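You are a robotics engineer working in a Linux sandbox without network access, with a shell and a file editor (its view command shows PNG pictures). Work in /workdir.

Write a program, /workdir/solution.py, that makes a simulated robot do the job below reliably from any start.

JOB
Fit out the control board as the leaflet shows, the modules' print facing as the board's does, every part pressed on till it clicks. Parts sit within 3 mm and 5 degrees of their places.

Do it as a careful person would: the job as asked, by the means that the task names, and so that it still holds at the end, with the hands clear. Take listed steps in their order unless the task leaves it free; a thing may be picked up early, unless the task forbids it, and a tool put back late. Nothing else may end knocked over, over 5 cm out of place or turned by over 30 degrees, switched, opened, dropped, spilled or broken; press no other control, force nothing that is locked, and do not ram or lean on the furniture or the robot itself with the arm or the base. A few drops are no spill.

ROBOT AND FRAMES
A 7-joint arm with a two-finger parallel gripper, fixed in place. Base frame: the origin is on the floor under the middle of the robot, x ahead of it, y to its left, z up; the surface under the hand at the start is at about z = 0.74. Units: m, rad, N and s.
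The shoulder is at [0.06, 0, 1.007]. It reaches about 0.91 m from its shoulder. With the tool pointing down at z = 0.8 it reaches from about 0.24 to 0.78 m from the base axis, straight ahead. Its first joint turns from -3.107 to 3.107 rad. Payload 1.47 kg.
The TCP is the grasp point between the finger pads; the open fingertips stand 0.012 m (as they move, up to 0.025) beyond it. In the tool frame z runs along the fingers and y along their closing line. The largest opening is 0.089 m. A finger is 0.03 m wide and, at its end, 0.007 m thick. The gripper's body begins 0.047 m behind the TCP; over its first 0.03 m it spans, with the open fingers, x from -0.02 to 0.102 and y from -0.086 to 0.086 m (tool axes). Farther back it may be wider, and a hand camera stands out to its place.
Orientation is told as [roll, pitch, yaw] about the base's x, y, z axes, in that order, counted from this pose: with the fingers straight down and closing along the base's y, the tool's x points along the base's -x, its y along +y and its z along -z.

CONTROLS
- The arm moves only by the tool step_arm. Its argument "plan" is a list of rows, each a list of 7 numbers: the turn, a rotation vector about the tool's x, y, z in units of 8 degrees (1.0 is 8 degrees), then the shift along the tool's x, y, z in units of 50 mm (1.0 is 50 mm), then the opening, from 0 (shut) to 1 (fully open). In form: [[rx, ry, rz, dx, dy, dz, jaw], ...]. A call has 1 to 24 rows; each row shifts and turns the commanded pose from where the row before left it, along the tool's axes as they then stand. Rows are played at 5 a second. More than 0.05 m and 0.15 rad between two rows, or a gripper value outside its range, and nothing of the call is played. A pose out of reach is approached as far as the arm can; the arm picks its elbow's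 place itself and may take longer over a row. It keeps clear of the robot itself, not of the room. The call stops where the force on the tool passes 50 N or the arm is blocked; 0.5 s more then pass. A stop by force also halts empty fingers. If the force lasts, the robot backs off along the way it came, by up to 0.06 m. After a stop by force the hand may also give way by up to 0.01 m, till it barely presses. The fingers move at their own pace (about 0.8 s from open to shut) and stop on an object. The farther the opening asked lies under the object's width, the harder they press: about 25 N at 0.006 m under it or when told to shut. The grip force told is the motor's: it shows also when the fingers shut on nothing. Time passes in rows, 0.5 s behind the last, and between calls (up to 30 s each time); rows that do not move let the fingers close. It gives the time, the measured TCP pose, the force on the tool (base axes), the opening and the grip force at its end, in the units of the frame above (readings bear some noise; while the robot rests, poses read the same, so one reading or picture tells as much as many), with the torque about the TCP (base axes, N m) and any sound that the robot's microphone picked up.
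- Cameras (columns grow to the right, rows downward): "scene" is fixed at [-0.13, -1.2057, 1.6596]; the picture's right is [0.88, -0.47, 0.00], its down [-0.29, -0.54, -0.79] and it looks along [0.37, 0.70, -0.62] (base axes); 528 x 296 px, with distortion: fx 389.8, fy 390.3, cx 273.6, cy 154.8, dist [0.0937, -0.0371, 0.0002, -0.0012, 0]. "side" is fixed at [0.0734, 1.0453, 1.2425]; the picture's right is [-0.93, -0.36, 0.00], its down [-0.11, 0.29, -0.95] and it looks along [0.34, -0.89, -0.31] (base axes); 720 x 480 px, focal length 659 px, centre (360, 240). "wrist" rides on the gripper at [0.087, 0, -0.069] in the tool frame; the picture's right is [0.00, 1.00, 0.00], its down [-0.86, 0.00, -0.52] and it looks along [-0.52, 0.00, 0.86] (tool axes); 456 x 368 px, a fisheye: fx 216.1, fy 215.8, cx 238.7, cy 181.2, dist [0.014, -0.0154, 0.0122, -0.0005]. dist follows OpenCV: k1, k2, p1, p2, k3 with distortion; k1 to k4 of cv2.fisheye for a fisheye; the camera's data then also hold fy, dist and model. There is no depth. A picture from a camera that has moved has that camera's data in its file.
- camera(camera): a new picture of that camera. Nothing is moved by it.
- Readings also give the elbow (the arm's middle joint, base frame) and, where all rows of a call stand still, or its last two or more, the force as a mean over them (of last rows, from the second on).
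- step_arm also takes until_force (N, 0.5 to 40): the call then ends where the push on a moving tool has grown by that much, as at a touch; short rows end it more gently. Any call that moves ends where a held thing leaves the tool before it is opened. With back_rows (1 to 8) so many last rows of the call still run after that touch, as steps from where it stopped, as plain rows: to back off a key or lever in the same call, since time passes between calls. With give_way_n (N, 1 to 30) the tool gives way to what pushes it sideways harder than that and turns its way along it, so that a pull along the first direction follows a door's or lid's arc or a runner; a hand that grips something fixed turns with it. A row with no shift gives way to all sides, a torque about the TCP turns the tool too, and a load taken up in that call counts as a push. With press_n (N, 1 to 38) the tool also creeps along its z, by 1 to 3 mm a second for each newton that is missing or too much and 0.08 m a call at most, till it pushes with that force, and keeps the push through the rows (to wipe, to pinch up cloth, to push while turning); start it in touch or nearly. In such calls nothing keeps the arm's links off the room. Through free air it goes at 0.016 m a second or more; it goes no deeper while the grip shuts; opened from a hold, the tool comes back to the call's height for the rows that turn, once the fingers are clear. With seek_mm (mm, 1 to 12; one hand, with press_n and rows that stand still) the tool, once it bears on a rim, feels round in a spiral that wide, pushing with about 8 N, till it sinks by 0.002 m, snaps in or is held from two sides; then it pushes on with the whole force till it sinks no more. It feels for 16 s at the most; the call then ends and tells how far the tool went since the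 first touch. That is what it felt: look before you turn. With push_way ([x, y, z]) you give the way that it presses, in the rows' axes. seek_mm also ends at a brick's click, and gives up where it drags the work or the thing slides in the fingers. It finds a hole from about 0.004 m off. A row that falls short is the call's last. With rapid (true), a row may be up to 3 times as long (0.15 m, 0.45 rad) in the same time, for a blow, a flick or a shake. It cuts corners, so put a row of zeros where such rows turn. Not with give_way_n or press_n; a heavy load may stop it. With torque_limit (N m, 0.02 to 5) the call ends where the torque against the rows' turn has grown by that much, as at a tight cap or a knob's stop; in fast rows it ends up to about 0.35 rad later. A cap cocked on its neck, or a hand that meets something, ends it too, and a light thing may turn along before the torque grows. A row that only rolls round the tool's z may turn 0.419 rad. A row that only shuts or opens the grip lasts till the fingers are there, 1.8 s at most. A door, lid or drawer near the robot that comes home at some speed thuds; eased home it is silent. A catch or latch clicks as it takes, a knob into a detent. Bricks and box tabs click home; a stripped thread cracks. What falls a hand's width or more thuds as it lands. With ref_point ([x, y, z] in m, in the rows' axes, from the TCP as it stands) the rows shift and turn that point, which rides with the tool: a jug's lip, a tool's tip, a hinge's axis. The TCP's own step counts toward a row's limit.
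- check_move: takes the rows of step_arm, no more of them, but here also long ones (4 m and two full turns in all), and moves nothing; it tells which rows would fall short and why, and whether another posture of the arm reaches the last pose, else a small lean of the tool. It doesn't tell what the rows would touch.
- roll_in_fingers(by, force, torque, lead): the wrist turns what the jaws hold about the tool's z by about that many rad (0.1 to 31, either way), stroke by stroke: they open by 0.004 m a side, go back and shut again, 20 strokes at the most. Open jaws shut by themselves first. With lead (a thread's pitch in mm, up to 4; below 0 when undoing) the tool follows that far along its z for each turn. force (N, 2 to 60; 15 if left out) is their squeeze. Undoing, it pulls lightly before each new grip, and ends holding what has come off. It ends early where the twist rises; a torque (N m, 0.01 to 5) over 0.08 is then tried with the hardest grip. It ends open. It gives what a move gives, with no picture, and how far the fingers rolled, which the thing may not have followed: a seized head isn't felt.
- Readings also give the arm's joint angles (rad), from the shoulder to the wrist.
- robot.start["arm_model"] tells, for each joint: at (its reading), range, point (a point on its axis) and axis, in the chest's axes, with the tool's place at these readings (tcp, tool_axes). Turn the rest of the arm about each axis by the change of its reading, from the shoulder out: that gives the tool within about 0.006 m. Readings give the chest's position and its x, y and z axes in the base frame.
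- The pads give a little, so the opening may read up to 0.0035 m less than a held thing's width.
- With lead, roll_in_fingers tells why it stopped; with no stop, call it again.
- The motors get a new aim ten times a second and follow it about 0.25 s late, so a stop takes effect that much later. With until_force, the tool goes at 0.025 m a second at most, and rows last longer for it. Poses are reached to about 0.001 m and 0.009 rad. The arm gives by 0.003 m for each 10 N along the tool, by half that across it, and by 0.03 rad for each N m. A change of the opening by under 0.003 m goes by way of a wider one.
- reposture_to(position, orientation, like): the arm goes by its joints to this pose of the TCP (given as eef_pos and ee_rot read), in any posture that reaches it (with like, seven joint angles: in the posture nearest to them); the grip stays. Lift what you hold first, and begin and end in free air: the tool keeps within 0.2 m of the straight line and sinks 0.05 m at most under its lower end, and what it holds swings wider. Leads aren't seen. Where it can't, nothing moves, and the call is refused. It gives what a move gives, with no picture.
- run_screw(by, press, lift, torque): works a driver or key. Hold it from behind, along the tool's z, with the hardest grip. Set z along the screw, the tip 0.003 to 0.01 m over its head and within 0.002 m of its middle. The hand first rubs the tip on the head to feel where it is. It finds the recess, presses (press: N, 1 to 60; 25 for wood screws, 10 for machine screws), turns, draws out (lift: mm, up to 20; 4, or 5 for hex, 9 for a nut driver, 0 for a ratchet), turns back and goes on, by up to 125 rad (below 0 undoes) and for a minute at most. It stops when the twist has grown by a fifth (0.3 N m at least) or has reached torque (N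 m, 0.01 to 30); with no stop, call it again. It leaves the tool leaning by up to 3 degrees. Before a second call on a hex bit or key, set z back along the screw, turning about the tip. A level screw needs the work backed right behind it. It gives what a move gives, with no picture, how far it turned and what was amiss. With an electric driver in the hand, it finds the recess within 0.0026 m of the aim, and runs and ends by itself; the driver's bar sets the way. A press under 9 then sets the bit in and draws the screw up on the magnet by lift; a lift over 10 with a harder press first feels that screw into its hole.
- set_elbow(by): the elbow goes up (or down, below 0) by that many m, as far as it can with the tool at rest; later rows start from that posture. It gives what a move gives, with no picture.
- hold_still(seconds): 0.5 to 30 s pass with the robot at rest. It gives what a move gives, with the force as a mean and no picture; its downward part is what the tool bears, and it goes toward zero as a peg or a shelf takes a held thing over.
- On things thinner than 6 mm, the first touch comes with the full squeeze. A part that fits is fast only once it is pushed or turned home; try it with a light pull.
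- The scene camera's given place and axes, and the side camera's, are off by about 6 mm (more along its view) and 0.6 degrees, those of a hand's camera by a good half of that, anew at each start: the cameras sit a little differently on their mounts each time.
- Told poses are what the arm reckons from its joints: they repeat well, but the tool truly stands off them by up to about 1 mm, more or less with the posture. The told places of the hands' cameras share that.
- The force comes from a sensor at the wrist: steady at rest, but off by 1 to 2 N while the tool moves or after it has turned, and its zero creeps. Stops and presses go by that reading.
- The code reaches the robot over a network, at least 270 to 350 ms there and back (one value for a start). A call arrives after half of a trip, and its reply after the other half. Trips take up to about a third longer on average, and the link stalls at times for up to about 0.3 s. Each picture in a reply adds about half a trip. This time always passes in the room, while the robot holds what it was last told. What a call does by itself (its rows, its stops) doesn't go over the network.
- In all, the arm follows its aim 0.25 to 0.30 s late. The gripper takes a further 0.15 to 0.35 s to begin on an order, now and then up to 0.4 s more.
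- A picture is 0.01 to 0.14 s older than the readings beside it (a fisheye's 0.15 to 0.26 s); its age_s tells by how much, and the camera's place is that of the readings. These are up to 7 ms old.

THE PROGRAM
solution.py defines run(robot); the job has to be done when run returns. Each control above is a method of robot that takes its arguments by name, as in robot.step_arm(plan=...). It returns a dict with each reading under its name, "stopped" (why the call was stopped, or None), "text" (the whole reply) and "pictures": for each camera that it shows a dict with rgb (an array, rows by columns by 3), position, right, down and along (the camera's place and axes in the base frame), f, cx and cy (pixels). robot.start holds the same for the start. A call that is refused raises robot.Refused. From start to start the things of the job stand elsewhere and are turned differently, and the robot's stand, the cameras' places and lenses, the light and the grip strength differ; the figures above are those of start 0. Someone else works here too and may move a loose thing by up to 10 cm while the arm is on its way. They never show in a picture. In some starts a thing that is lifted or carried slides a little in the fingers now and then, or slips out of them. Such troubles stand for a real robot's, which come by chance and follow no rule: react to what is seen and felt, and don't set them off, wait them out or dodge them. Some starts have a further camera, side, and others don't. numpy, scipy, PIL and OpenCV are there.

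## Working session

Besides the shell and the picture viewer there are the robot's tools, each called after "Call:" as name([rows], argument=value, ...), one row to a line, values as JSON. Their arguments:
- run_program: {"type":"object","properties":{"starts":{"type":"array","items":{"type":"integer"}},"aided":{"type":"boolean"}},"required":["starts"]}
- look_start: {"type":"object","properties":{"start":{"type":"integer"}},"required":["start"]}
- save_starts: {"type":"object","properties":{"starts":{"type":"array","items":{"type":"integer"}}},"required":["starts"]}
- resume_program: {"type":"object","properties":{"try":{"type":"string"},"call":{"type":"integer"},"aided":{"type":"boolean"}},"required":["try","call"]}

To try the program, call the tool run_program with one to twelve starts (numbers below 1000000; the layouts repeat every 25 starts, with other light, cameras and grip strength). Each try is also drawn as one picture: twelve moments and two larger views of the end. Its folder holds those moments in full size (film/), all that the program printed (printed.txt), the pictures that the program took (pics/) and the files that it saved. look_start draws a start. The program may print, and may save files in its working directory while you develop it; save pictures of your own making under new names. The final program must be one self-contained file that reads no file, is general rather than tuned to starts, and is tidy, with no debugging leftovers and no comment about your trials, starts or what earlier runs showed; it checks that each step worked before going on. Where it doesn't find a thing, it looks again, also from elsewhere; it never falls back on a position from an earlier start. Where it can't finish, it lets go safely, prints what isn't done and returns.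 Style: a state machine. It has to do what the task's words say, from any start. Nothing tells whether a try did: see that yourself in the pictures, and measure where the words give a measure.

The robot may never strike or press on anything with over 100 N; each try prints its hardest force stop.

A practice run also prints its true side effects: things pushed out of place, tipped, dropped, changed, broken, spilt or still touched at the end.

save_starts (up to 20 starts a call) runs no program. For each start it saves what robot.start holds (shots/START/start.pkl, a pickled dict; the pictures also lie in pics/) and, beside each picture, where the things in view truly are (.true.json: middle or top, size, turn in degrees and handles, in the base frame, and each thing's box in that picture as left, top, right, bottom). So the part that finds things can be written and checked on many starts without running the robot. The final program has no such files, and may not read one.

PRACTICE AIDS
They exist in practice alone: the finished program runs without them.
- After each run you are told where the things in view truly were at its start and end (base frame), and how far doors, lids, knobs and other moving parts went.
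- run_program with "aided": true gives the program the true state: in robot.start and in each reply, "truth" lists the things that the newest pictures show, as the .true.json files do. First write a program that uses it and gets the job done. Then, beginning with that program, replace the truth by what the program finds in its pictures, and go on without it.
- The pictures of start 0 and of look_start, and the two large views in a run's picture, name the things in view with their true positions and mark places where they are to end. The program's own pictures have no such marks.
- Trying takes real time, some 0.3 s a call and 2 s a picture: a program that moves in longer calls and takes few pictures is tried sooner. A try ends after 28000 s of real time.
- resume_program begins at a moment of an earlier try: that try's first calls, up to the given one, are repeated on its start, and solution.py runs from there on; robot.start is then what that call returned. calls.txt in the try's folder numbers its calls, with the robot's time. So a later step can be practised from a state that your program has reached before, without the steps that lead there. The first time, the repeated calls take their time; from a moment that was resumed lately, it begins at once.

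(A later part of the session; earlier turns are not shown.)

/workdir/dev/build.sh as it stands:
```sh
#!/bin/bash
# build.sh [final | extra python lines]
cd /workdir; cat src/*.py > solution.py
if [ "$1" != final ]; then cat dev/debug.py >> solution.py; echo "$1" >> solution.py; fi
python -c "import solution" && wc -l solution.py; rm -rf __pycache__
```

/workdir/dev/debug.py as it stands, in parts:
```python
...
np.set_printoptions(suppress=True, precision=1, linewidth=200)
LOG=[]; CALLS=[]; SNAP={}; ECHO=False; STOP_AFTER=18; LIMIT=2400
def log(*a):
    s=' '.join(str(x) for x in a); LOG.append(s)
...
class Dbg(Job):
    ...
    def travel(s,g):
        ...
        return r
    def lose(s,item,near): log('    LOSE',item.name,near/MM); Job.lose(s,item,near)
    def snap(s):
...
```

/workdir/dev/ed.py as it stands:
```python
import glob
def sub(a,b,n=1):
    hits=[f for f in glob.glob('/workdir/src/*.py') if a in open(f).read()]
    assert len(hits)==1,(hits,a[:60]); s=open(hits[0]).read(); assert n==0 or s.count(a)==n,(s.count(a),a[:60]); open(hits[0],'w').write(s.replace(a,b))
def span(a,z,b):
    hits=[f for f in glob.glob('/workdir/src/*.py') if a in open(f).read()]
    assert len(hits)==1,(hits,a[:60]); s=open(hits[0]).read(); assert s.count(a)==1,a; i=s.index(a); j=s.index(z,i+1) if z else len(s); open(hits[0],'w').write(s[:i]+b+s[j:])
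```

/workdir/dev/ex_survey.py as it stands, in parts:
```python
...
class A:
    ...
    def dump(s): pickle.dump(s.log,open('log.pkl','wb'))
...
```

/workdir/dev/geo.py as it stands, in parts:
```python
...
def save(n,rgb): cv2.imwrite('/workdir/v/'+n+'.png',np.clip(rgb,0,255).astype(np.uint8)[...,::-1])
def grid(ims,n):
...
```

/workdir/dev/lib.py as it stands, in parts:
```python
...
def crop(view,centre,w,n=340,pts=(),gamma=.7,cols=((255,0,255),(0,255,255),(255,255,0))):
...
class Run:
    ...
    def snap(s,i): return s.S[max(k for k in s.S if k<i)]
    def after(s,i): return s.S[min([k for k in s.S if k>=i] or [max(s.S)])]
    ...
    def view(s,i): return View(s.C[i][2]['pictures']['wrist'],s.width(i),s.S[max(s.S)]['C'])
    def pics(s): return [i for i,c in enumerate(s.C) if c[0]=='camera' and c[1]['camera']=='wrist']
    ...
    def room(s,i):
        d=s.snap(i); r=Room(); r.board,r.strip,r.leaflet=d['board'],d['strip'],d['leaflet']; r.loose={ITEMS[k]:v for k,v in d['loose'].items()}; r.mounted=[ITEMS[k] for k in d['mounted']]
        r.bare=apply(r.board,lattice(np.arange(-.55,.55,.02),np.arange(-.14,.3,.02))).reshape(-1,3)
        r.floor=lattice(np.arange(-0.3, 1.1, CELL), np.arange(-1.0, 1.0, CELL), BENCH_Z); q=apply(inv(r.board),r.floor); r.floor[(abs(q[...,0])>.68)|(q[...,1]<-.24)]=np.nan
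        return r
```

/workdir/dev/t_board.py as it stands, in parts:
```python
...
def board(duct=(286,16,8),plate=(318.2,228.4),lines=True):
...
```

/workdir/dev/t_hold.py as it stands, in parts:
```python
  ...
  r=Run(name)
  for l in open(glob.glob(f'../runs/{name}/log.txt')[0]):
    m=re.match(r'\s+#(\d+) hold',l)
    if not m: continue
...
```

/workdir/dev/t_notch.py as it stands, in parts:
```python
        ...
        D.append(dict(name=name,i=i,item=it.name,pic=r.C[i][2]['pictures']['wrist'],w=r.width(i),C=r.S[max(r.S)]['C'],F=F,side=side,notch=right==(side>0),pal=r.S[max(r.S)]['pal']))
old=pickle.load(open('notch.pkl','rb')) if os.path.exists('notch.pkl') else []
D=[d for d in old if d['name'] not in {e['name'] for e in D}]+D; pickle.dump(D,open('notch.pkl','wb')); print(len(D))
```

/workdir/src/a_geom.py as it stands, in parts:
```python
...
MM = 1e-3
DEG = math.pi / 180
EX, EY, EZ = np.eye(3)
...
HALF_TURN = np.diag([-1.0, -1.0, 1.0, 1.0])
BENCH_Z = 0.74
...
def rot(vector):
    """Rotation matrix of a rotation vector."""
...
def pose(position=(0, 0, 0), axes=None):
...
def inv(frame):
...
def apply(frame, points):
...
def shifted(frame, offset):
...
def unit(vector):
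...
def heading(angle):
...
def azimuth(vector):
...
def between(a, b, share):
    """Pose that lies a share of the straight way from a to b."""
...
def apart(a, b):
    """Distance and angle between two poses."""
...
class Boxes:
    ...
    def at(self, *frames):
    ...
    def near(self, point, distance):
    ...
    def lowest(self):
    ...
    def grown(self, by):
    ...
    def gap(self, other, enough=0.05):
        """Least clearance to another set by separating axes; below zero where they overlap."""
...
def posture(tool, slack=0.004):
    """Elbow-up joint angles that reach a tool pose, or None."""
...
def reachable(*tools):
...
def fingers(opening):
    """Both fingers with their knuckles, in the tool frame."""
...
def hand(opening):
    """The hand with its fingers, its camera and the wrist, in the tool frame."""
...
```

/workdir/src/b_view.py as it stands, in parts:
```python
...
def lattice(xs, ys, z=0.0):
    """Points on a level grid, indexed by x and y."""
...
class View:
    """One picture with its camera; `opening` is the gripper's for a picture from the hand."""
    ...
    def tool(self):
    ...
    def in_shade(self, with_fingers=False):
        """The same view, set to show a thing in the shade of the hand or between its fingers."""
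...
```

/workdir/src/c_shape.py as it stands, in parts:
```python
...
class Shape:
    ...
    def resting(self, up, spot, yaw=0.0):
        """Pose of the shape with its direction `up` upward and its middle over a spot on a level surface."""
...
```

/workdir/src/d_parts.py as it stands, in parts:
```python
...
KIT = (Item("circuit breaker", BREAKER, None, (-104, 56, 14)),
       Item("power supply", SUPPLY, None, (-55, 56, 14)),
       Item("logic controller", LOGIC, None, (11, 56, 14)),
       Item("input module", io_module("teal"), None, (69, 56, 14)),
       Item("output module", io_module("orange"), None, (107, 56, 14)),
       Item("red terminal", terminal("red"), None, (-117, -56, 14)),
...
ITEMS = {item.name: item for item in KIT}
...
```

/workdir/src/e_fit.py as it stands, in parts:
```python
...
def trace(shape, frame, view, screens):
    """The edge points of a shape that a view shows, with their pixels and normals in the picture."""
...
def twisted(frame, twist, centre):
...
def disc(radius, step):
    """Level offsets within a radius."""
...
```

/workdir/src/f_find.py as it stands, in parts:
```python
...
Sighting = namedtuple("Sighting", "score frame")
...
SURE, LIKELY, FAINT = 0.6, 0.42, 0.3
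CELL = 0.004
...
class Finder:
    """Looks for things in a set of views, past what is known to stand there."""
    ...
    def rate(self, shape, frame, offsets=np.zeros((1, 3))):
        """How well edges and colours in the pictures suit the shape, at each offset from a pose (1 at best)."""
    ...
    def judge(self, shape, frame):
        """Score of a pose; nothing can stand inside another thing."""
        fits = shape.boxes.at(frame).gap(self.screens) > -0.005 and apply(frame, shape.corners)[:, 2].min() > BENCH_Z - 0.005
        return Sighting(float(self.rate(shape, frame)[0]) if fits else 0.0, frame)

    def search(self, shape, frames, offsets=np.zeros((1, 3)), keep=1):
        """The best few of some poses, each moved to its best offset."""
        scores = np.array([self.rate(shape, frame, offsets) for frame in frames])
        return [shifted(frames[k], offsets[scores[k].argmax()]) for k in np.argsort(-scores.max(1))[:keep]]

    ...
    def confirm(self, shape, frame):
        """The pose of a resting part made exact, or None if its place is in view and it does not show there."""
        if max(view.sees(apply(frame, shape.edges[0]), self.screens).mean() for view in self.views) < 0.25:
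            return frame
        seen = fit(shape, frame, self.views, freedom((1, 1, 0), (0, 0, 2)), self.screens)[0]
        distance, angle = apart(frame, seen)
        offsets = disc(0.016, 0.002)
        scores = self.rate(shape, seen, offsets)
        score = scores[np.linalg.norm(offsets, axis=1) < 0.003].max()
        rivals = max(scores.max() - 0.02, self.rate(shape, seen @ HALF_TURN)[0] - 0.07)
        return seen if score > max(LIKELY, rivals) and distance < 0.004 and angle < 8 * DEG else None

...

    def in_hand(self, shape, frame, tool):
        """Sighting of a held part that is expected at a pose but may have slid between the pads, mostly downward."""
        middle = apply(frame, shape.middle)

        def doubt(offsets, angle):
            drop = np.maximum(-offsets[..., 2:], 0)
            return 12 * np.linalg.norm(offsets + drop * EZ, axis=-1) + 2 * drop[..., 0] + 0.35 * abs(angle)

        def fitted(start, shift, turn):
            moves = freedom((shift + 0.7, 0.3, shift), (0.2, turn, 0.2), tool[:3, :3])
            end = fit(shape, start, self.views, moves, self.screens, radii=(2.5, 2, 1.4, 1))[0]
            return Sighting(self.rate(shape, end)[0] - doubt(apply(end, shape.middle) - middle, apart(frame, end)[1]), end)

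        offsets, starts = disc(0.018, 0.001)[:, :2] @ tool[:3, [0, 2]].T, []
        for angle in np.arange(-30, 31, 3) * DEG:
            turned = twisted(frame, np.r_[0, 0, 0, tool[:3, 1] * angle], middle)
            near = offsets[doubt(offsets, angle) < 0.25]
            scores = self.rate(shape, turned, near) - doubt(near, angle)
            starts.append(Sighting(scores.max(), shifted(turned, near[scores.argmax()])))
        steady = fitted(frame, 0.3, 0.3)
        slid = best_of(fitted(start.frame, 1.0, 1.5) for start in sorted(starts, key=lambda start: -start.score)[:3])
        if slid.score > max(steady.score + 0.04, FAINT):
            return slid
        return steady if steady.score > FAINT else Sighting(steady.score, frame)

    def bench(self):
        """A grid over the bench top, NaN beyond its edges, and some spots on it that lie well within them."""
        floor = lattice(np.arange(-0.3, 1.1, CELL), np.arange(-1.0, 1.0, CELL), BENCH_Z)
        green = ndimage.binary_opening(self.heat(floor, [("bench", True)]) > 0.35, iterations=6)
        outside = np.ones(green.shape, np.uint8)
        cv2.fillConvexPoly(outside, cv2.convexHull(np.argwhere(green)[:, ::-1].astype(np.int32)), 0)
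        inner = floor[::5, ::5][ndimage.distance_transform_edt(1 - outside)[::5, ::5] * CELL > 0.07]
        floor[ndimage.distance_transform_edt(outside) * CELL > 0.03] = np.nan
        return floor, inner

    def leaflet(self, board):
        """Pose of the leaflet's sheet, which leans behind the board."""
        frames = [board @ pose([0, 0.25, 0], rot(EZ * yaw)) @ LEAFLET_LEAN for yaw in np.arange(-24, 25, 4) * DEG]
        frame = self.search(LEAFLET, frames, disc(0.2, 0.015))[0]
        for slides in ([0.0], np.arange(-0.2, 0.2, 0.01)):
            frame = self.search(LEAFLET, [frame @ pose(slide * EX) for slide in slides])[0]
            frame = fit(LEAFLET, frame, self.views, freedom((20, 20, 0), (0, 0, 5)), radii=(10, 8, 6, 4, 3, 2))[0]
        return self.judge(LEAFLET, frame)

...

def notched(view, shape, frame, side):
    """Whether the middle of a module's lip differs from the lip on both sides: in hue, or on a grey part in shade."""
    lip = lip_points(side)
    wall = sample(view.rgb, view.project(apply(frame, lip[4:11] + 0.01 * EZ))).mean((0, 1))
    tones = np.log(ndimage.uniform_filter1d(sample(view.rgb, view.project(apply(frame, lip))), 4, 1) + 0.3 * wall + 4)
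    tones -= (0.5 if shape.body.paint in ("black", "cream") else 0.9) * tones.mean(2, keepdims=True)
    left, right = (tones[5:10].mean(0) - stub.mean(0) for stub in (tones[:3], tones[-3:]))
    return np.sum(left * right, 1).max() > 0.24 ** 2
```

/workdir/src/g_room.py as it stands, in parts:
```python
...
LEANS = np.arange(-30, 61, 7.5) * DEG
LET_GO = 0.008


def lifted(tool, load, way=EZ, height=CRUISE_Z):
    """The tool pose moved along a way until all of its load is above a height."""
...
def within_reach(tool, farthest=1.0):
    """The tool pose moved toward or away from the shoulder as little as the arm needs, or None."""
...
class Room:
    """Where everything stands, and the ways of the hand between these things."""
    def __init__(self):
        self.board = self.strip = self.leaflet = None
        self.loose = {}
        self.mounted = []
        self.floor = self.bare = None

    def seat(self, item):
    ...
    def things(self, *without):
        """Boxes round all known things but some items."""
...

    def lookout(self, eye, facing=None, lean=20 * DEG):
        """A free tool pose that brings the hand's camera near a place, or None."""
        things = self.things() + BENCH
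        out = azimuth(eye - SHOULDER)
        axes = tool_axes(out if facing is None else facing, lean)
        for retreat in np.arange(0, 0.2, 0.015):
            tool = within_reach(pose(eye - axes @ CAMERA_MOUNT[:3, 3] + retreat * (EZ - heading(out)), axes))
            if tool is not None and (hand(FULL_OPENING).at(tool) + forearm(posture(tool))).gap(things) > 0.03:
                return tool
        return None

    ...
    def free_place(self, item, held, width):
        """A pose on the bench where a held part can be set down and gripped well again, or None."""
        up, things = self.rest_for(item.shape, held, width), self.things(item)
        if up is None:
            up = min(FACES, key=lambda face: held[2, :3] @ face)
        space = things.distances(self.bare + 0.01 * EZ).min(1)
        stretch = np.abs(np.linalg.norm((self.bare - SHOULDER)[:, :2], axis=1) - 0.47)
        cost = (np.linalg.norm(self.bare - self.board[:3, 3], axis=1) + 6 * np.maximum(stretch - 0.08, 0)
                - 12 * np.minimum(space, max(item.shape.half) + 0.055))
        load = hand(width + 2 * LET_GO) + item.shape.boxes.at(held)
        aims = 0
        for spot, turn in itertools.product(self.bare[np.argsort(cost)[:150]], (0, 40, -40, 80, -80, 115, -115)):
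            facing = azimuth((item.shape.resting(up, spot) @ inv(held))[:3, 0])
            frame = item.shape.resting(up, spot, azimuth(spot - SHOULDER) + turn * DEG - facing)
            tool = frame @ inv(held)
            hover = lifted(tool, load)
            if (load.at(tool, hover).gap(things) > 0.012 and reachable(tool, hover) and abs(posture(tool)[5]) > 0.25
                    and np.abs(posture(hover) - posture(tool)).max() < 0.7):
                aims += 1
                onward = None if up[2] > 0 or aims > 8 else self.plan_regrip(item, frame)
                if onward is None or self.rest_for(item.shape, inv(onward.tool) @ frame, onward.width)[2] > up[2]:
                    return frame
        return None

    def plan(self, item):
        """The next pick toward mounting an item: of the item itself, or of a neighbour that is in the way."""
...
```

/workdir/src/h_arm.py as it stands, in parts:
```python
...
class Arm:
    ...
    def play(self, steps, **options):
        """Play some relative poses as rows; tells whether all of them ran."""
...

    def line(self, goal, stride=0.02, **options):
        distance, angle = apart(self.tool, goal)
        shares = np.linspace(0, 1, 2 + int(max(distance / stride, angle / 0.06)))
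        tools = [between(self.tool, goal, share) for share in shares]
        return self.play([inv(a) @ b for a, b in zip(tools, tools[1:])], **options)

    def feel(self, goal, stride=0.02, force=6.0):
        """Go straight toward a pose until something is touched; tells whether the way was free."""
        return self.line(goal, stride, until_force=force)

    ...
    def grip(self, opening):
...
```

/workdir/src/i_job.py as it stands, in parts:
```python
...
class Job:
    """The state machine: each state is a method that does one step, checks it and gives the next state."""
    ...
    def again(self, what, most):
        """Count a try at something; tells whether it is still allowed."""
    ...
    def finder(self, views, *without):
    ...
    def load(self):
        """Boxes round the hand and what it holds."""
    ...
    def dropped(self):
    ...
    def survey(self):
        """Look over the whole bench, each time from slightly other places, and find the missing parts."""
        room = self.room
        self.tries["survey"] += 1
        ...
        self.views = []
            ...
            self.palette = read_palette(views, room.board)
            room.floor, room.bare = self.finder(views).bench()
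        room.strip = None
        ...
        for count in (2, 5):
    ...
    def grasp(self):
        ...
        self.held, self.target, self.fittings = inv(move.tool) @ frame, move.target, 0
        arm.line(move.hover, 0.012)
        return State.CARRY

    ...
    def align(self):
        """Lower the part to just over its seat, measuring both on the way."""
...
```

View /workdir/v/a.png

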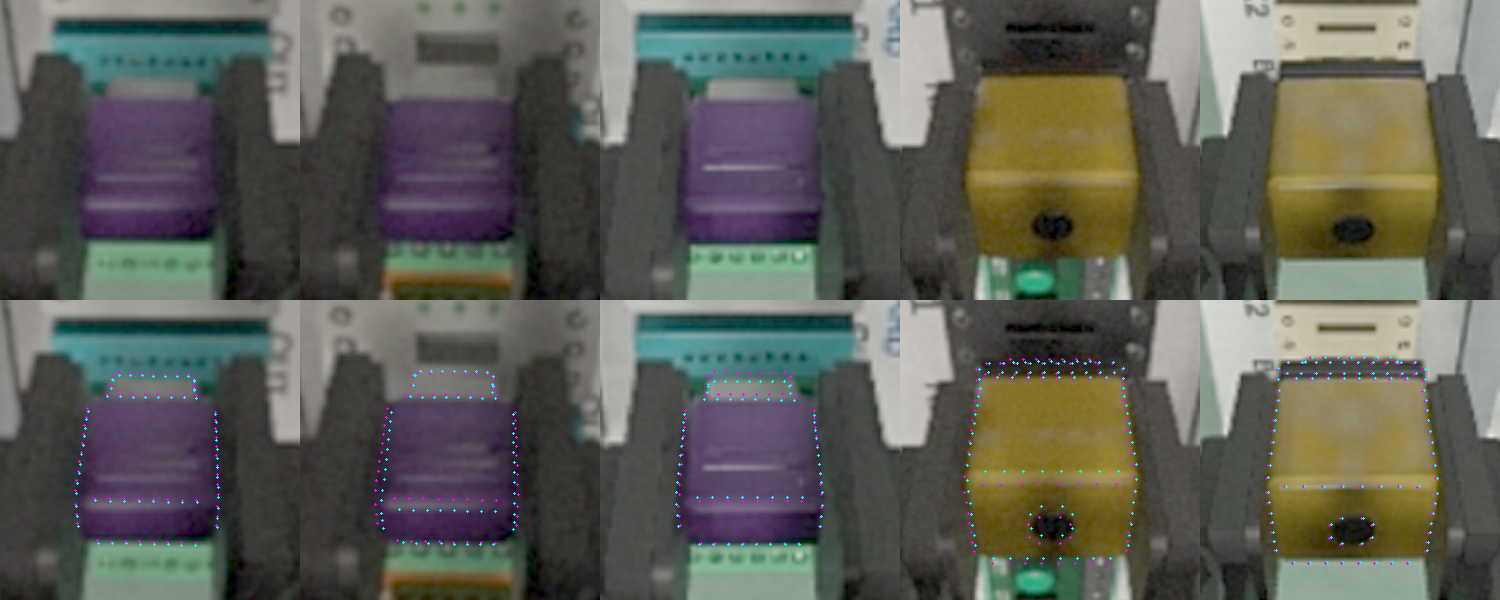

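```bash
cd /workdir/dev; export OMP_NUM_THREADS=1; cat > t.py <<'E'
exec(open('lib.py').read())
import re
src=open('../src/f_find.py').read(); a=src.index('    def in_hand'); b=src.index('        if slid.score > max(')
import textwrap
rng=np.random.default_rng(int(sys.argv[1])); out=[]
FS={}
for rk in (.35,.9):
    g=dict(globals()); exec(textwrap.dedent(src[a:b].replace('0.35 * abs',f'{rk} * abs')+'        return steady,slid\n'),g); FS[rk]=g['in_hand']
for name in sys.argv[2:]:
  r=Run(name); L=open(f'../runs/{name}/log.txt').read().split('\n'); H=None
  for l in L:
    if 'grasp w' in l: H=None
    m=re.match(r'\s+#(\d+) hold',l)
    if not m: continue
    i=int(m[1]); d=r.snap(i)
    if H is None: H=d['held']
    if rng.random()<.35: continue
    v=r.view(i).in_shade(True); it=ITEMS[d['move'][0]]; F=v.tool@H
    f=Finder([v],r.pal,fingers(d['move'][3]+.002).at(v.tool)+r.room(i).things().near(v.tool[:3,3],.12).grown(MM))
    T=FS[.35](f,it.shape,F,v.tool)[0].frame
    for kind,dz,an in (('none',0,0),('small',rng.uniform(2,7),rng.normal()*2),('big',rng.uniform(0,10),rng.choice([-1,1])*rng.uniform(4,12))):
        E=shifted(twisted(F,np.r_[0,0,0,v.tool[:3,1]*an*DEG],apply(v.tool,[0,0,.012])),dz*MM*EZ)
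        for rk in FS:
            s,sl=FS[rk](f,it.shape,E,v.tool); e=lambda G:(np.linalg.norm((G-T)[:2,3])/MM,apart(G,T)[1]/DEG)
            out.append((kind,rk,it.host is not None,s.score,sl.score,e(E),e(s.frame),e(sl.frame)))
pickle.dump(out,open(f'hold{sys.argv[1]}.pkl','wb'))
E
(timeout 560 python t.py 1 014_start42 014_start2 014_start19 &  timeout 560 python t.py 2 014_start6 014_start8 014_start18; wait); cat > t2.py <<'E'
import pickle,numpy as np
O=sum((pickle.load(open(f'hold{k}.pkl','rb')) for k in (1,2)),[])
for rk in (.35,.9):
  for m in (0,.02,.04,.07,.1,9):
    s=''
    for kind in ('none','small','big'):
      for h in (False,True):
        E=np.array([o[7] if o[4]>max(o[3]+m,.3) else o[6] if o[3]>.3 else o[5] for o in O if o[:3]==(kind,rk,h)])
        s+=' | %s%d %.1f %.2f %.2f'%(kind[0],h,E[:,0].mean(),(E[:,0]>2).mean(),(E[:,1]>4).mean())
    print(rk,m,s,len(E))
E
python t2.py
```

```text
Traceback (most recent call last):
  File "/workdir/dev/t.py", line 24, in <module>
    s,sl=FS[rk](f,it.shape,E,v.tool); e=lambda G:(np.linalg.norm((G-T)[:2,3])/MM,apart(G,T)[1]/DEG)
         ~~~~~~^^^^^^^^^^^^^^^^^^^^^
  File "<string>", line 19, in in_hand
ValueError: zero-size array to reduction operation maximum which has no identity
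Traceback (most recent call last):
  File "/workdir/dev/t.py", line 24, in <module>
    s,sl=FS[rk](f,it.shape,E,v.tool); e=lambda G:(np.linalg.norm((G-T)[:2,3])/MM,apart(G,T)[1]/DEG)
         ~~~~~~^^^^^^^^^^^^^^^^^^^^^
  File "<string>", line 19, in in_hand
ValueError: zero-size array to reduction operation maximum which has no identity
Traceback (most recent call last):
  File "/workdir/dev/t2.py", line 2, in <module>
    O=sum((pickle.load(open(f'hold{k}.pkl','rb')) for k in (1,2)),[])
  File "/workdir/dev/t2.py", line 2, in <genexpr>
    O=sum((pickle.load(open(f'hold{k}.pkl','rb')) for k in (1,2)),[])
                       ~~~~^^^^^^^^^^^^^^^^^^^^^
FileNotFoundError: [Errno 2] No such file or directory: 'hold1.pkl'
```

```bash
cd /workdir/dev; export OMP_NUM_THREADS=1; sed -i "s/f'{rk} \* abs')/f'{rk} * abs').replace('doubt(offsets, angle) < 0.25','doubt(offsets, angle*.35\/%f) < 0.25'%rk)/" t.py
(timeout 560 python t.py 1 014_start42 014_start2 014_start19 &  timeout 560 python t.py 2 014_start6 014_start8 014_start18; wait); python t2.py
```

```text
0.35 0  | n0 0.3 0.00 0.00 | n1 0.6 0.03 0.03 | s0 0.4 0.00 0.00 | s1 0.7 0.05 0.08 | b0 0.7 0.06 0.09 | b1 2.0 0.31 0.42 65
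0.35 0.02  | n0 0.1 0.00 0.00 | n1 0.3 0.02 0.02 | s0 0.4 0.00 0.00 | s1 0.8 0.05 0.08 | b0 0.7 0.07 0.11 | b1 2.0 0.29 0.42 65
0.35 0.04  | n0 0.0 0.00 0.00 | n1 0.1 0.02 0.02 | s0 0.4 0.00 0.00 | s1 0.8 0.06 0.08 | b0 0.8 0.09 0.13 | b1 2.0 0.29 0.43 65
0.35 0.07  | n0 0.0 0.00 0.00 | n1 0.0 0.00 0.00 | s0 0.5 0.02 0.00 | s1 0.8 0.05 0.08 | b0 0.9 0.14 0.19 | b1 2.2 0.40 0.52 65
0.35 0.1  | n0 0.0 0.00 0.00 | n1 0.0 0.00 0.00 | s0 0.6 0.07 0.00 | s1 0.8 0.06 0.08 | b0 1.1 0.18 0.25 | b1 2.3 0.43 0.54 65
0.35 9  | n0 0.0 0.00 0.00 | n1 0.0 0.00 0.00 | s0 1.2 0.20 0.03 | s1 1.0 0.12 0.03 | b0 3.8 0.84 0.99 | b1 3.3 0.86 1.00 65
0.9 0  | n0 0.2 0.00 0.00 | n1 0.3 0.02 0.00 | s0 0.4 0.00 0.00 | s1 0.7 0.05 0.03 | b0 1.5 0.20 0.31 | b1 2.5 0.51 0.75 65
0.9 0.02  | n0 0.0 0.00 0.00 | n1 0.1 0.00 0.00 | s0 0.4 0.01 0.00 | s1 0.8 0.06 0.03 | b0 1.8 0.30 0.43 | b1 2.7 0.55 0.80 65
0.9 0.04  | n0 0.0 0.00 0.00 | n1 0.0 0.00 0.00 | s0 0.4 0.01 0.00 | s1 0.8 0.06 0.03 | b0 1.8 0.31 0.45 | b1 2.7 0.55 0.80 65
0.9 0.07  | n0 0.0 0.00 0.00 | n1 0.0 0.00 0.00 | s0 0.5 0.04 0.00 | s1 0.9 0.08 0.03 | b0 2.0 0.37 0.53 | b1 2.8 0.58 0.80 65
0.9 0.1  | n0 0.0 0.00 0.00 | n1 0.0 0.00 0.00 | s0 0.6 0.07 0.00 | s1 0.9 0.08 0.03 | b0 2.2 0.42 0.59 | b1 2.9 0.60 0.80 65
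0.9 9  | n0 0.0 0.00 0.00 | n1 0.0 0.00 0.00 | s0 1.2 0.20 0.03 | s1 1.0 0.12 0.03 | b0 3.8 0.84 0.99 | b1 3.3 0.86 1.00 65
```

```bash
cd /workdir; W=150 dev/L 014_start6 'APPROACH power' 12;  W=150 dev/L 014_start18 '#215 478s' 20 | grep -v hold;  W=150 dev/L 014_start13 'LOSE button' 9; cd dev; python t_notch.py '014_*' 2>&1 | tail -3
```

```text
#40 92s APPROACH power supply MOUNT w50 o56 lean0 at [754.6 64.2 797.2]
 #42 part True 0.77 [-0.6 -0.1 0. 0. 0. 0.7] TRUE d[0.3 0.3 0.5] yaw-0 tilt0
 #44 part True 0.63 [0.4 0. 0. 0. 0. -0.4] TRUE d[-0.1 0.3 0.5] yaw0 tilt0
 #45 {until_force: 6.0} off F [-0.1, 0.6, -0.2] w 0.0559 heard None stopped in row 12: touch
 LOSE power supply [763.8 72.1 740. ]
#46 106s SEARCH 
 anywhere power supply 0.78 (array([763.4, 71.8, 740. ]), up, array([0., 0., 1.]))
#52 112s APPROACH power supply MOUNT w50 o56 lean0 at [754.3 63.9 797.2]
 #54 part True 0.77 [-0.4 0.1 0. 0. 0. -0.1] TRUE d[-0.2 0.1 0.5] yaw0 tilt0
 #56 part True 0.63 [0.8 0.1 0. 0. 0. -0.3] TRUE d[-1. 0. 0.5] yaw1 tilt0
 grasp w 0.0499 27.8 CARRY
 #61 hold 0.64 [-0.4 0.3 -0.4 -0.2 0. -0. ] TRUE d[0.6 -0.3 -0.2] yaw0 tilt0
 seat 0.82 [-0.1 -0.6 -0. 0. ] part [-0.2 0.9 100.7 0.1 -0. -0.3]
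#215 478s RETRY 
 seat 0.88 [0.2 0.1 0. -0.1] part [-1. 0.7 100.3 0.2 -0.1 -0. ]
#219 486s RETRY 
#221 491s SET_DOWN 
 #225 {until_force: 3.0} off [0.2 -0.1 0.3 -0.3 -0.2 0.3] F [0.3, -0.1, 0.2] w 0.0501 heard None stopped in row 9: touch
#227 503s APPROACH fuse base MOUNT w50 o66 lean0 at [603. -20.1 770.6]
 #229 part True 0.79 [1. 0.7 0. 0. 0. 0.8] TRUE d[-0. -0.6 0.5] yaw-1 tilt0
 #231 part True 0.68 [-0.2 -0.4 0. 0. 0. -0.4] TRUE d[0.2 -0.3 0.5] yaw-0 tilt0
 grasp w 0.0501 21.5 CARRY
 seat 0.87 [0.4 0.1 0. -0.1] part [-2. 0.3 101.2 -0. -0.2 -0. ]
 seat 0.83 [0. -0.3 -0. -0. ] part [-0. 0.2 19.8 0.2 0.2 -0. ]
 #240 {press_n: 16} off [-0.1 -0.9 -0. 0.1 -0.1 0.2] F [-7.0, -3.5, 14.9] w 0.0501 heard snap 
#243 536s READ_KEY 
 LOSE black relay base [581.9 418.2 740. ]
#246 540s SEARCH 
 anywhere black relay base 0.91 (array([581.6, 417.9, 740. ]), up, array([0., 0., 1.]))
 LOSE button board [580.9 235. 880.1]
#494 1008s SEARCH 
 anywhere button board 0.00 (array([516.2, 335.6, 740. ]), up, array([0., 0., 1.]))
#500 1016s SEARCH 
#500 1016s SURVEY 
 board [566.6 141.1 740. -0. 0. -45. ] C [0.6 2.2 5.7 -0. -0. 0.2] missing [] cpu 2
#522 1050s APPROACH button board MOUNT w50 o66 lean0 at [751.4 -14.3 770.6]
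 #524 part True 0.57 [-0.8 0.5 0. 0. 0. 0.2] TRUE d[-1.1 -0.6 -0.2] yaw0 tilt0
 #526 part True 0.57 [-0.2 0.2 0. 0. 0. 0. ] TRUE d[-0.9 -0.8 -0.2] yaw0 tilt0
 grasp w 0.05 28.2 CARRY
72
```

```bash
cd /workdir/dev; cat > t_notch2.py <<'E'
exec(open('lib.py').read())
src=open('../src/f_find.py').read(); a=src.index('def notched'); exec(src[a:].replace('def notched','def nval').replace('return np.sum(left * right, 1).max() >','return max(0,np.sum(left * right, 1).max())**.5 #'))
D=[d for d in pickle.load(open('notch.pkl','rb')) if d['F'] is not None]; ims=[]
for d in D: d['v']=View(d['pic'],d['w'],d['C']); d['x']=nval(d['v'],ITEMS[d['item']].shape,d['F'],d['side'])
for d in sorted([d for d in D if d['notch']],key=lambda d:d['x'])[:6]+sorted([d for d in D if not d['notch']],key=lambda d:-d['x'])[:6]:
    v=d['v']; F=d['F']; s=d['side']
    im=crop(v,apply(F,[0,s*.023,.008]),.05,200,[apply(F,np.array([[x,s*.0234,z] for x in(-.004,.004) for z in (0,)]))],gamma=.6)
    cv2.putText(im,'%s %.2f %s'%('N' if d['notch'] else '-',d['x'],d['name'][9:]),(2,14),0,.5,(255,255,255)); ims.append(im)
save('a',grid(ims,6))
E
python t_notch2.py; cat > t.py <<'E'
exec(open('lib.py').read())
r=Run('014_start6'); print(r.C[45][2]['text'][:600], r.after(45)['move'][1][:3,3])
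r=Run('014_start18'); i=246; it=ITEMS['black relay base']; F=r.snap(i)['loose'][it.name]; v=r.view(i).in_shade(); f=Finder([v],r.pal,r.room(i).things(it)); print(f.rate(it.shape,F),f.rate(it.shape,F,disc(.016,.002)).max())
im=cv2.imread('../v/a.png')[...,::-1]; c=np.zeros((200,1200,3),np.uint8); c[:,:200]=crop(v,apply(F,it.shape.middle),.08,200,[trace(it.shape,F,v,f.screens)[0]]); save('a',np.vstack([im,c]))
E
python t.py
```

```text
clock: 103.4
eef_pos: [0.7565, 0.064, 0.814]
ee_rot: [0.002, 0.004, -2.431]
force: [-0.1, 0.6, -0.2]
wrist_torque: [0.03, 0.01, 0.02]
width: 0.0559
grasp_force: 0.0
joint angles: [0.091, 1.012, 0.002, 0.946, -0.002, 1.182, -0.618]
elbow: [0.3349, 0.0249, 1.1181]
joints allow a turn about the tool's z of: [3.84, -2.618]
chest position: [0.0001, 0.0, 1.0069]
chest axes: [[1.0, 0.0, 0.0], [0.0, 1.0, 0.0], [0.0, 0.0, 1.0]]
stopped in row 12: the force on the tool changed by as much as was asked; the commanded pose now lies on the row's line, as far along as the tool got [0.75 0.06 0.8 ]
[0.8] 0.7422709997948803
```

View /workdir/v/a.png

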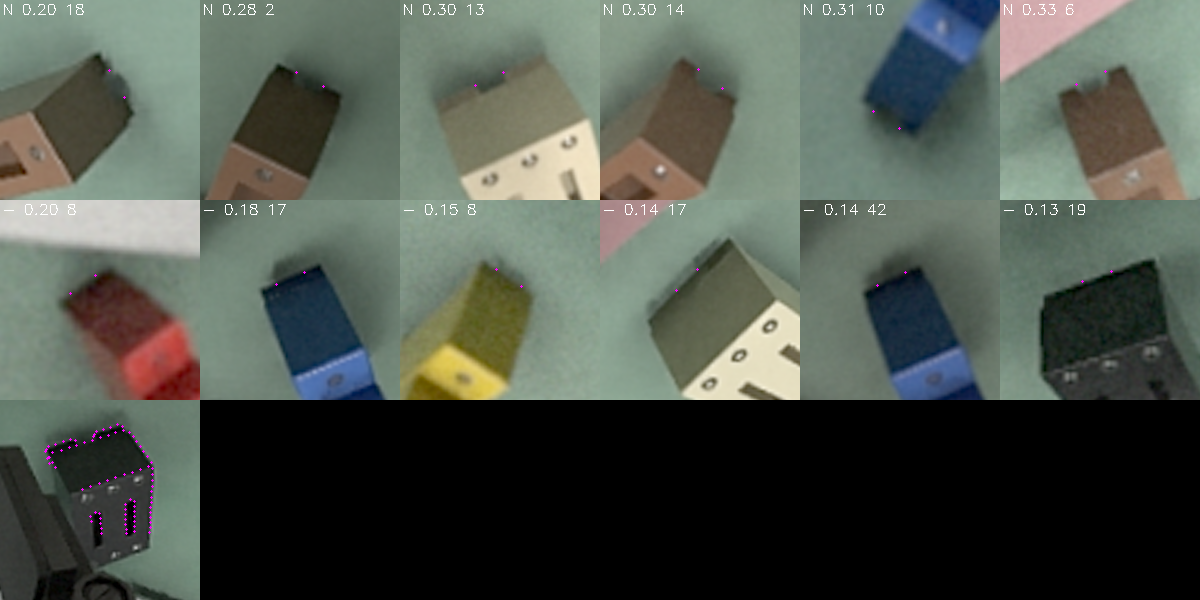

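```bash
cd /workdir/dev; sed -n 1,148p ../src/a_geom.py | grep -v '^$' | sed -n 1,125p; cat t_plan.py
```

```text
import contextlib
import copy
import itertools
import math
from collections import Counter, namedtuple
from enum import Enum
from functools import cached_property, lru_cache
import cv2
import numpy as np
from scipy import ndimage
from scipy.spatial.transform import Rotation
MM = 1e-3
DEG = math.pi / 180
EX, EY, EZ = np.eye(3)
CORNERS = np.array(list(itertools.product((-1, 1), repeat=3)), float)
WIRE_CUBE = np.array([p for p in itertools.product(np.linspace(-1, 1, 7), repeat=3) if np.sum(np.abs(p) == 1) > 1])
HALF_TURN = np.diag([-1.0, -1.0, 1.0, 1.0])
BENCH_Z = 0.74
# --------------------------------------------------------------------------- geometry
def rot(vector):
    """Rotation matrix of a rotation vector."""
    return cv2.Rodrigues(np.asarray(vector, float))[0]
def rotvec(matrix):
    return Rotation.from_matrix(matrix[:3, :3]).as_rotvec()
def pose(position=(0, 0, 0), axes=None):
    out = np.eye(4)
    out[:3, 3] = position
    if axes is not None:
        out[:3, :3] = axes
    return out
def inv(frame):
    return pose(-frame[:3, :3].T @ frame[:3, 3], frame[:3, :3].T)
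def apply(frame, points):
    return np.asarray(points) @ frame[:3, :3].T + frame[:3, 3]
def shifted(frame, offset):
    return pose(frame[:3, 3] + offset, frame[:3, :3])
def unit(vector):
    return vector / max(np.linalg.norm(vector), 1e-12)
def heading(angle):
    return np.array([math.cos(angle), math.sin(angle), 0.0])
def azimuth(vector):
    return math.atan2(vector[1], vector[0])
def wrap(angle):
    return (angle + math.pi) % (2 * math.pi) - math.pi
def cross(a, b):
    return np.array([a[1] * b[2] - a[2] * b[1], a[2] * b[0] - a[0] * b[2], a[0] * b[1] - a[1] * b[0]])
def between(a, b, share):
    """Pose that lies a share of the straight way from a to b."""
    turn = rot(rotvec(a[:3, :3].T @ b[:3, :3]) * share)
    return pose(a[:3, 3] + share * (b[:3, 3] - a[:3, 3]), a[:3, :3] @ turn)
def apart(a, b):
    """Distance and angle between two poses."""
    return np.linalg.norm(a[:3, 3] - b[:3, 3]), np.linalg.norm(rotvec(a[:3, :3].T @ b[:3, :3]))
class Boxes:
    """A set of oriented boxes, for clearance checks."""
    def __init__(self, frames=(), halves=()):
        self.frames = np.array(frames, float).reshape(-1, 4, 4)
        self.halves = np.array(halves, float).reshape(-1, 3)
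    def __add__(self, other):
        return Boxes(np.concatenate([self.frames, other.frames]), np.concatenate([self.halves, other.halves]))
    def at(self, *frames):
        return Boxes([frame @ self.frames for frame in frames], [self.halves] * len(frames))
    def hide(self, points, eye):
        """Which points lie in or behind a box as seen from the eye."""
        back = self.frames[:, :3, :3].transpose(0, 2, 1)
        pace = 1 / (back @ (points - eye).T + 1e-12)
        middle, width = back @ (self.frames[:, :3, 3:] - eye[:, None]) * pace, self.halves[..., None] * np.abs(pace)
        enter, leave = (middle - width).max(1), (middle + width).min(1)
        return ((enter < leave) & (enter < 1) & (leave > 0)).any(0)
    def distances(self, points):
        """From each point to each box."""
        local = np.einsum("...bi,bij->...bj", points[..., None, :] - self.frames[:, :3, 3], self.frames[:, :3, :3])
        return np.linalg.norm(np.maximum(np.abs(local) - self.halves, 0), axis=-1)
    def near(self, point, distance):
        keep = self.distances(point) < distance
        return Boxes(self.frames[keep], self.halves[keep])
    def corners(self):
        turned = (CORNERS * self.halves[:, None]) @ self.frames[:, :3, :3].transpose(0, 2, 1)
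        return (turned + self.frames[:, None, :3, 3]).reshape(-1, 3)
    def lowest(self):
        return self.corners()[:, 2].min()
    def grown(self, by):
        return Boxes(self.frames, self.halves + by)
    def gap(self, other, enough=0.05):
        """Least clearance to another set by separating axes; below zero where they overlap."""
        rough = other.distances(self.frames[:, :3, 3]) - np.linalg.norm(self.halves, axis=1)[:, None]
        i, j = np.nonzero(rough < enough)
        if not len(i):
            return enough
        a = self.frames[i, :3, :3].transpose(0, 2, 1)
        b = other.frames[j, :3, :3].transpose(0, 2, 1)
        mixed = np.cross(a[:, :, None], b[:, None]).reshape(-1, 9, 3)
        length = np.linalg.norm(mixed, axis=2, keepdims=True)
        axes = np.concatenate([a, b, np.where(length > 1e-3, mixed / np.maximum(length, 1e-3), a[:, :1])], 1)
        spans = (np.abs(axes @ a.transpose(0, 2, 1)) @ self.halves[i, :, None]
                 + np.abs(axes @ b.transpose(0, 2, 1)) @ other.halves[j, :, None])
        offsets = other.frames[j, :3, 3:] - self.frames[i, :3, 3:]
        return min(enough, float((np.abs(axes @ offsets) - spans).max(1).min()))
# --------------------------------------------------------------------------- arm and hand
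SHOULDER = np.array([0.06, 0.0, 1.007])
UPPER_ARM = (0.293, 0.0525)
FOREARM = (0.3425, -0.0775)
WRIST = (0.247, 0.076)
JOINT_LOW = np.array([-2.85, -1.82, -2.85, 0.15, -2.0, -1.45, -2.85])
exec(open('/workdir/dev/lib.py').read())
for st in map(int,sys.argv[1:]):
    B=pickle.load(open('/workdir/dev/cal.pkl','rb'))[st][0]; F,G,R=pickle.load(open(f'/workdir/dev/det/{st}.pkl','rb'))
    r=Room(); r.board,r.leaflet,r.strip=B,F,G; r.loose={KIT[i]:f for i,(s,f) in R.items() if s>.4}
    r.bare=apply(B,lattice(np.arange(-.55,.5,.02),np.arange(-.16,.3,.02))).reshape(-1,3)
    t=time.time(); out=[]
    for i,it in enumerate(KIT):
        if it not in r.loose: out.append(f'{i}:?'); r.mounted.append(it); continue
        for k in range(5):
            m=r.plan(it)
            if m is None: out.append(f'{i}:NONE'); break
            fr=r.loose[m.item]; held=inv(m.tool)@fr
            gap=hand(m.opening).at(m.tool).gap(r.things())/MM
            if m.target is not None:
                if gap<4.5 or abs(held[0,3])>.004 or len(sys.argv)==2: out.append(f'{i}:[gap{gap:.1f} x{held[0,3]/MM:.0f} tip{(held[2,3]-fingertip(m.width))/MM:.0f}]')
                break
            p=r.free_place(m.item,held,m.width)
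            if p is None: out.append(f'{i}:NOPLACE'); break
            T=p@inv(held)
            out.append(f'{i}{"" if m.item==it else "<"+str(KIT.index(m.item))}:t{tumbles(fr)}>{tumbles(p)} {"xyz"[int(np.argmax(abs(held[1,:3])))]} l{np.arcsin(m.tool[2,0])/DEG:.0f}>{np.arcsin(T[2,0])/DEG:.0f}'+(f' gap{gap:.1f}' if gap<4.5 else ''))
            r.loose[m.item]=p
        del r.loose[it]; r.mounted.append(it)
    print(st,'%.0fs'%(time.time()-t),' | '.join(out),flush=True)
```

```bash
cd /workdir/dev; export OMP_NUM_THREADS=1; python - <<'E'
from ed import *
sub('(0.5 if shape.body.paint in ("black", "cream") else 0.9)','(0.4 if shape.body.paint in ("black", "brown", "cream") else 0.9)')
sub("in hue, or on a grey part in shade","in hue, or on a drab part in shade")
sub('''        rivals = max(scores.max() - 0.02, self.rate(shape, seen @ HALF_TURN)[0] - 0.07)
        return seen if score > max(LIKELY, rivals) and''','''        return seen if score > max(LIKELY, scores.max() - 0.02) and''')
sub("0.35 * abs(angle)","0.4 * abs(angle)")
sub("steady.score + 0.04","steady.score + 0.07")
span('''        """Score of a pose; nothing can''',"    def search(",'''        """Score of a pose; a thing has to rest on something and cannot stand inside it."""
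        boxes = shape.boxes.at(frame)
        rests = abs(min(boxes.gap(self.screens), boxes.lowest() - BENCH_Z)) < 0.0055
        return Sighting(float(self.rate(shape, frame)[0]) if rests else 0.0, frame)

''')
sub('''NaN beyond its edges, and some spots on it that lie well within them."""''','''NaN beyond its edges, and points along these edges."""''')
span("        inner = floor[::5, ::5]","    def leaflet(",'''        beyond = ndimage.distance_transform_edt(outside)
        floor[beyond * CELL > 0.03] = np.nan
        return floor, floor[beyond == 1]

''')
sub("self.floor = self.bare = None\n",'''self.floor = self.rim = self.bare = None

    def map_bench(self, floor, rim):
        self.floor, self.rim = floor, rim
        spots = floor[::5, ::5][~np.isnan(floor[::5, ::5, 0])]
        self.bare = spots[self.inset(spots) > 0.07]

    def inset(self, points):
        """How far points are from the bench's edge."""
        return KDTree(self.rim[:, :2]).query(points[..., :2])[0]
''')
sub("from scipy.spatial.transform","from scipy.spatial import KDTree\nfrom scipy.spatial.transform")
sub("room.floor, room.bare = self.finder(views).bench()","room.map_bench(*self.finder(views).bench())")
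sub("LET_GO = 0.008\n","LET_GO = 0.008\nSAFE_INSET = 0.19\n")
sub('''                - 12 * np.minimum(space,''','''                - 5 * np.minimum(self.inset(self.bare), SAFE_INSET) - 12 * np.minimum(space,''')
sub('''    def lookout(self''','''    def way_in(self, move, load):
        """Tool poses that lift a gripped part; near the bench's edge it is kept low and taken inward first."""
        things, start = self.things(), move.tool[:3, 3]
        climb = 0.008 * unit((move.hover - move.tool)[:3, 3])
        inward = azimuth(start - self.rim[np.linalg.norm(self.rim - start, axis=1).argmin()])

        def toward(bearing):
            tools, step = [shifted(move.tool, k * climb) for k in (1, 2)], 0.01 * heading(bearing)
            while tools[-1][2, 3] < move.hover[2, 3] - 0.001:
                ahead = shifted(tools[-1], step)
                top = lifted(ahead, load, climb)
                free = (self.inset(tools[-1][:3, 3]) < min(SAFE_INSET, self.inset(ahead[:3, 3])) and reachable(ahead, top)
                        and np.ptp([posture(tool) for tool in (move.tool, ahead, top)], axis=0).max() < 0.9
                        and load.at(ahead, between(ahead, top, 0.5), top).gap(things, 0.01) > 0.006)
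                tools.append(ahead if free else shifted(tools[-1], climb))
            return tools

        def risk(tools):
            places = np.array(tools)[:, :3, 3]
            return (places[:, 2] - start[2]) @ np.exp(-self.inset(places) / 0.06)

        return min((toward(inward + turn * DEG) for turn in (0, 25, -25, 50, -50)), key=risk)

    def lookout(self''')
span("    def line(self, goal","    def feel(",'''    def through(self, tools, **options):
        return self.play([inv(a) @ b for a, b in zip([self.tool, *tools], tools)], **options)

    def line(self, goal, stride=0.02, **options):
        distance, angle = apart(self.tool, goal)
        shares = np.linspace(0, 1, 2 + int(max(distance / stride, angle / 0.06)))[1:]
        return self.through([between(self.tool, goal, share) for share in shares], **options)

''')
sub("        arm.line(move.hover, 0.012)\n","        arm.through(self.room.way_in(move, self.load()))\n")
s=open('lib.py').read()
s=s.replace("        r.bare=apply(r.board,lattice(np.arange(-.55,.55,.02),np.arange(-.14,.3,.02))).reshape(-1,3)\n","").replace("        r.floor=lattice(np.arange(-0.3, 1.1, CELL), np.arange(-1.0, 1.0, CELL), BENCH_Z); q=apply(inv(r.board),r.floor); r.floor[(abs(q[...,0])>.68)|(q[...,1]<-.24)]=np.nan\n","        fake_bench(r)\n")
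s+='''def fake_bench(r):
    fl=lattice(np.arange(-0.3, 1.1, CELL), np.arange(-1.0, 1.0, CELL), BENCH_Z); q=apply(inv(r.board),fl)
    b=ndimage.distance_transform_edt((abs(q[...,0])>.66)|(q[...,1]<-.21)|(q[...,1]>.55)); fl[b*CELL>.03]=np.nan; r.map_bench(fl,fl[b==1])
def layout(st):
    B=pickle.load(open('/workdir/dev/cal.pkl','rb'))[st][0]; F,G,R=pickle.load(open(f'/workdir/dev/det/{st}.pkl','rb'))
    r=Room(); r.board,r.leaflet,r.strip=B,F,G; r.loose={KIT[i]:f for i,(s,f) in R.items() if s>.4}; fake_bench(r); return r
'''
open('lib.py','w').write(s)
s=open('t_plan.py').read(); a=s.index("    B=pickle"); b=s.index("    t=time")
s=s[:a]+"    r=layout(st); RK=[]\n"+s[b:]
s=s.replace("            if m.target is not None:\n","""            del r.loose[m.item]; t1=time.time(); W=np.array(r.way_in(m,hand(m.width)+m.item.shape.boxes.at(held)))[:,:3,3]; r.loose[m.item]=fr; RK.append((r.inset(W[0]),r.inset(W[W[:,2]>W[0,2]+.04]).min(),r.inset(W[-1]),time.time()-t1))
            if m.target is not None:
""").replace("r.loose[m.item]=p\n","r.loose[m.item]=p; out[-1]+=' in%.0f'%(r.inset(p[:3,3])/MM)\n").replace("flush=True)","(np.array(RK)[:,:3]<.12).sum(0),np.min(RK,0)[:3],'%.1f'%np.max(RK,0)[3],flush=True)")
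open('t_plan.py','w').write(s)
E
python t_plan.py 13 17 1 6 & cat > t.py <<'E'
exec(open('lib.py').read())
for n in ('014_start13','014_start42','014_start8','012_start10'):
    r=Run(n); V=[r.view(i) for i in r.pics() if i<24]; fl,rim=Finder(V,r.pal,r.room(10).things()).bench(); q=apply(inv(r.room(30).board),rim)
    print(n,[round(q[abs(q[:,0]-x)<.01,1].min(),3).item() for x in np.arange(-.5,.51,.125)],q.min(0),q.max(0))
E
python t.py; wait
```

```text
014_start13 [-0.22, -0.22, -0.22, -0.22, -0.22, -0.22, -0.22, -0.22, -0.22] [-0.65 -0.22 -0.  ] [0.65 0.45 0.  ]
014_start42 [-0.221, -0.222, -0.222, -0.222, -0.223, -0.223, -0.223, -0.223, -0.22] [-0.65 -0.22 -0.  ] [0.65 0.55 0.  ]
014_start8 [-0.219, -0.222, -0.222, -0.222, -0.222, -0.221, -0.221, -0.218, -0.218] [-0.65 -0.22 -0.  ] [0.65 0.53 0.  ]
012_start10 [-0.22, -0.22, -0.22, -0.22, -0.22, -0.22, -0.22, -0.22, -0.22] [-0.65 -0.22 -0.  ] [0.65 0.56 0.  ]
13 4s 1:t0>0 y l-22>-22 in164 | 4:t0>0 y l7>7 in164 | 10:t0>0 y l-7>-7 in206 | 11:t0>0 y l-7>-7 in192 | 13:t1>1 y l22>22 in211 | 13:t1>0 y l-30>60 in221 [6 0 0] [0.04 0.19 0.19] 0.2
17 5s 7:t0>0 y l0>0 in200 | 17:t1>1 y l-7>-7 in213 | 17:t1>0 y l-30>60 in200 [5 0 0] [0.06 0.19 0.19] 0.2
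1 3s 0:t0>0 x l38>37 in235 | 1:t0>0 y l-7>-7 in235 | 2:[gap8.0 x9 tip25] [9 0 0] [0.03 0.19 0.19] 0.2
6 7s 1:[gap1.5 x12 tip35] | 2:t0>0 y l-7>-7 in198 | 3:t0>0 x l22>22 in198 | 12:t0>0 x l7>7 in212 | 13:t1>1 y l-22>-22 in200 | 13:t1>0 y l-30>60 in212 | 14:t0>0 x l22>22 in212 | 15:t0>0 x l15>15 in212 | 17:[gap3.0 x3 tip18] [3 0 0] [0.06 0.19 0.19] 0.2
```

```bash
cd /workdir/dev; export OMP_NUM_THREADS=1; cat > t_drop.py <<'E'
exec(open('lib.py').read())
rng=np.random.default_rng(int(sys.argv[1])); t0=time.time(); N=0; bad=[]
def settle(sh,F,things):
    ok=lambda G: sh.boxes.at(G).lowest()>BENCH_Z and sh.boxes.at(G).gap(things,.001)>0
    while ok(shifted(F,-.002*EZ)): F=shifted(F,-.002*EZ)
    for k in range(1500):
        s=rng.choice([1,.3]); c=apply(F,sh.body.middle); tw=np.r_[rng.normal(size=3)*.0015*s,rng.normal(size=3)*.06*s]; tw[2]=-abs(tw[2])
        if -tw[2]<.25*np.hypot(*tw[:2]): continue
        G=twisted(F,tw,c)
        if ok(G): F=G
    return F
while time.time()-t0<float(sys.argv[2]):
    st=rng.integers(25); r=layout(st); k=rng.integers(18); it=KIT[k]
    for j in KIT[:k]: r.loose.pop(j,None); r.mounted.append(j)
    p=apply(r.board,[rng.uniform(-.19,.19),rng.uniform(-.14,.14),.16])
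    F=pose(p,Rotation.random(random_state=rng).as_matrix()) if rng.random()<.7 else it.shape.resting(EZ,p,rng.uniform(0,7))
    r.loose[it]=F=settle(it.shape,F,r.things(it).near(p-.13*EZ,.15)); N+=1
    m=r.plan(it)
    if m is None or m.item!=it: print(st,it.name,apply(inv(r.board)@F,it.shape.middle)/MM,F[2,:3],m and m.item.name,flush=True); bad.append((st,k,F))
print(N,len(bad)); pickle.dump(bad,open(f'bad{sys.argv[1]}.pkl','wb'))
E
python t_drop.py 1 200 & python t_drop.py 2 200; wait
```

```text
10 memory module [ 57.98 -13.93  26.17] [-0.98 -0.13 -0.13] fuse
4 input plug [ 39.9  102.95  24.41] [ 0.  0. -1.] memory module
24 fuse [-31.92   2.49  28.9 ] [-1. -0. -0.] None
242 0
248 3
```

```bash
cd /workdir/dev; python - <<'E'
s=open('debug.py').read()
s=s.replace("LIMIT=2400\n","LIMIT=2400; DROP=0\n")
s=s.replace("    def lose(s,item","""    def align(s):
        rng=s.__dict__.setdefault('rng',np.random.default_rng(int(abs(s.room.board[0,3]*1e7))))
        if s.again((s.move.item,'testdrop'),1) and rng.random()<DROP:
            T=s.arm.tool; p=apply(s.room.board,[rng.uniform(-.15,.15),rng.uniform(-.06,.12),0]); G=pose(np.r_[p[:2],T[2,3]+.005],rot(rng.normal(size=3)*[.1,.1,.4])@T[:3,:3])
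            if s.travel(within_reach(G)):
                log('    TESTDROP'); s.arm.grip(s.move.width+.02); return s.dropped()
        return Job.align(s)
    def lose(s,item""")
open('debug.py','w').write(s)
E
./build.sh "LIMIT=2600;DROP=.55"
```

```text
1735 solution.py
```

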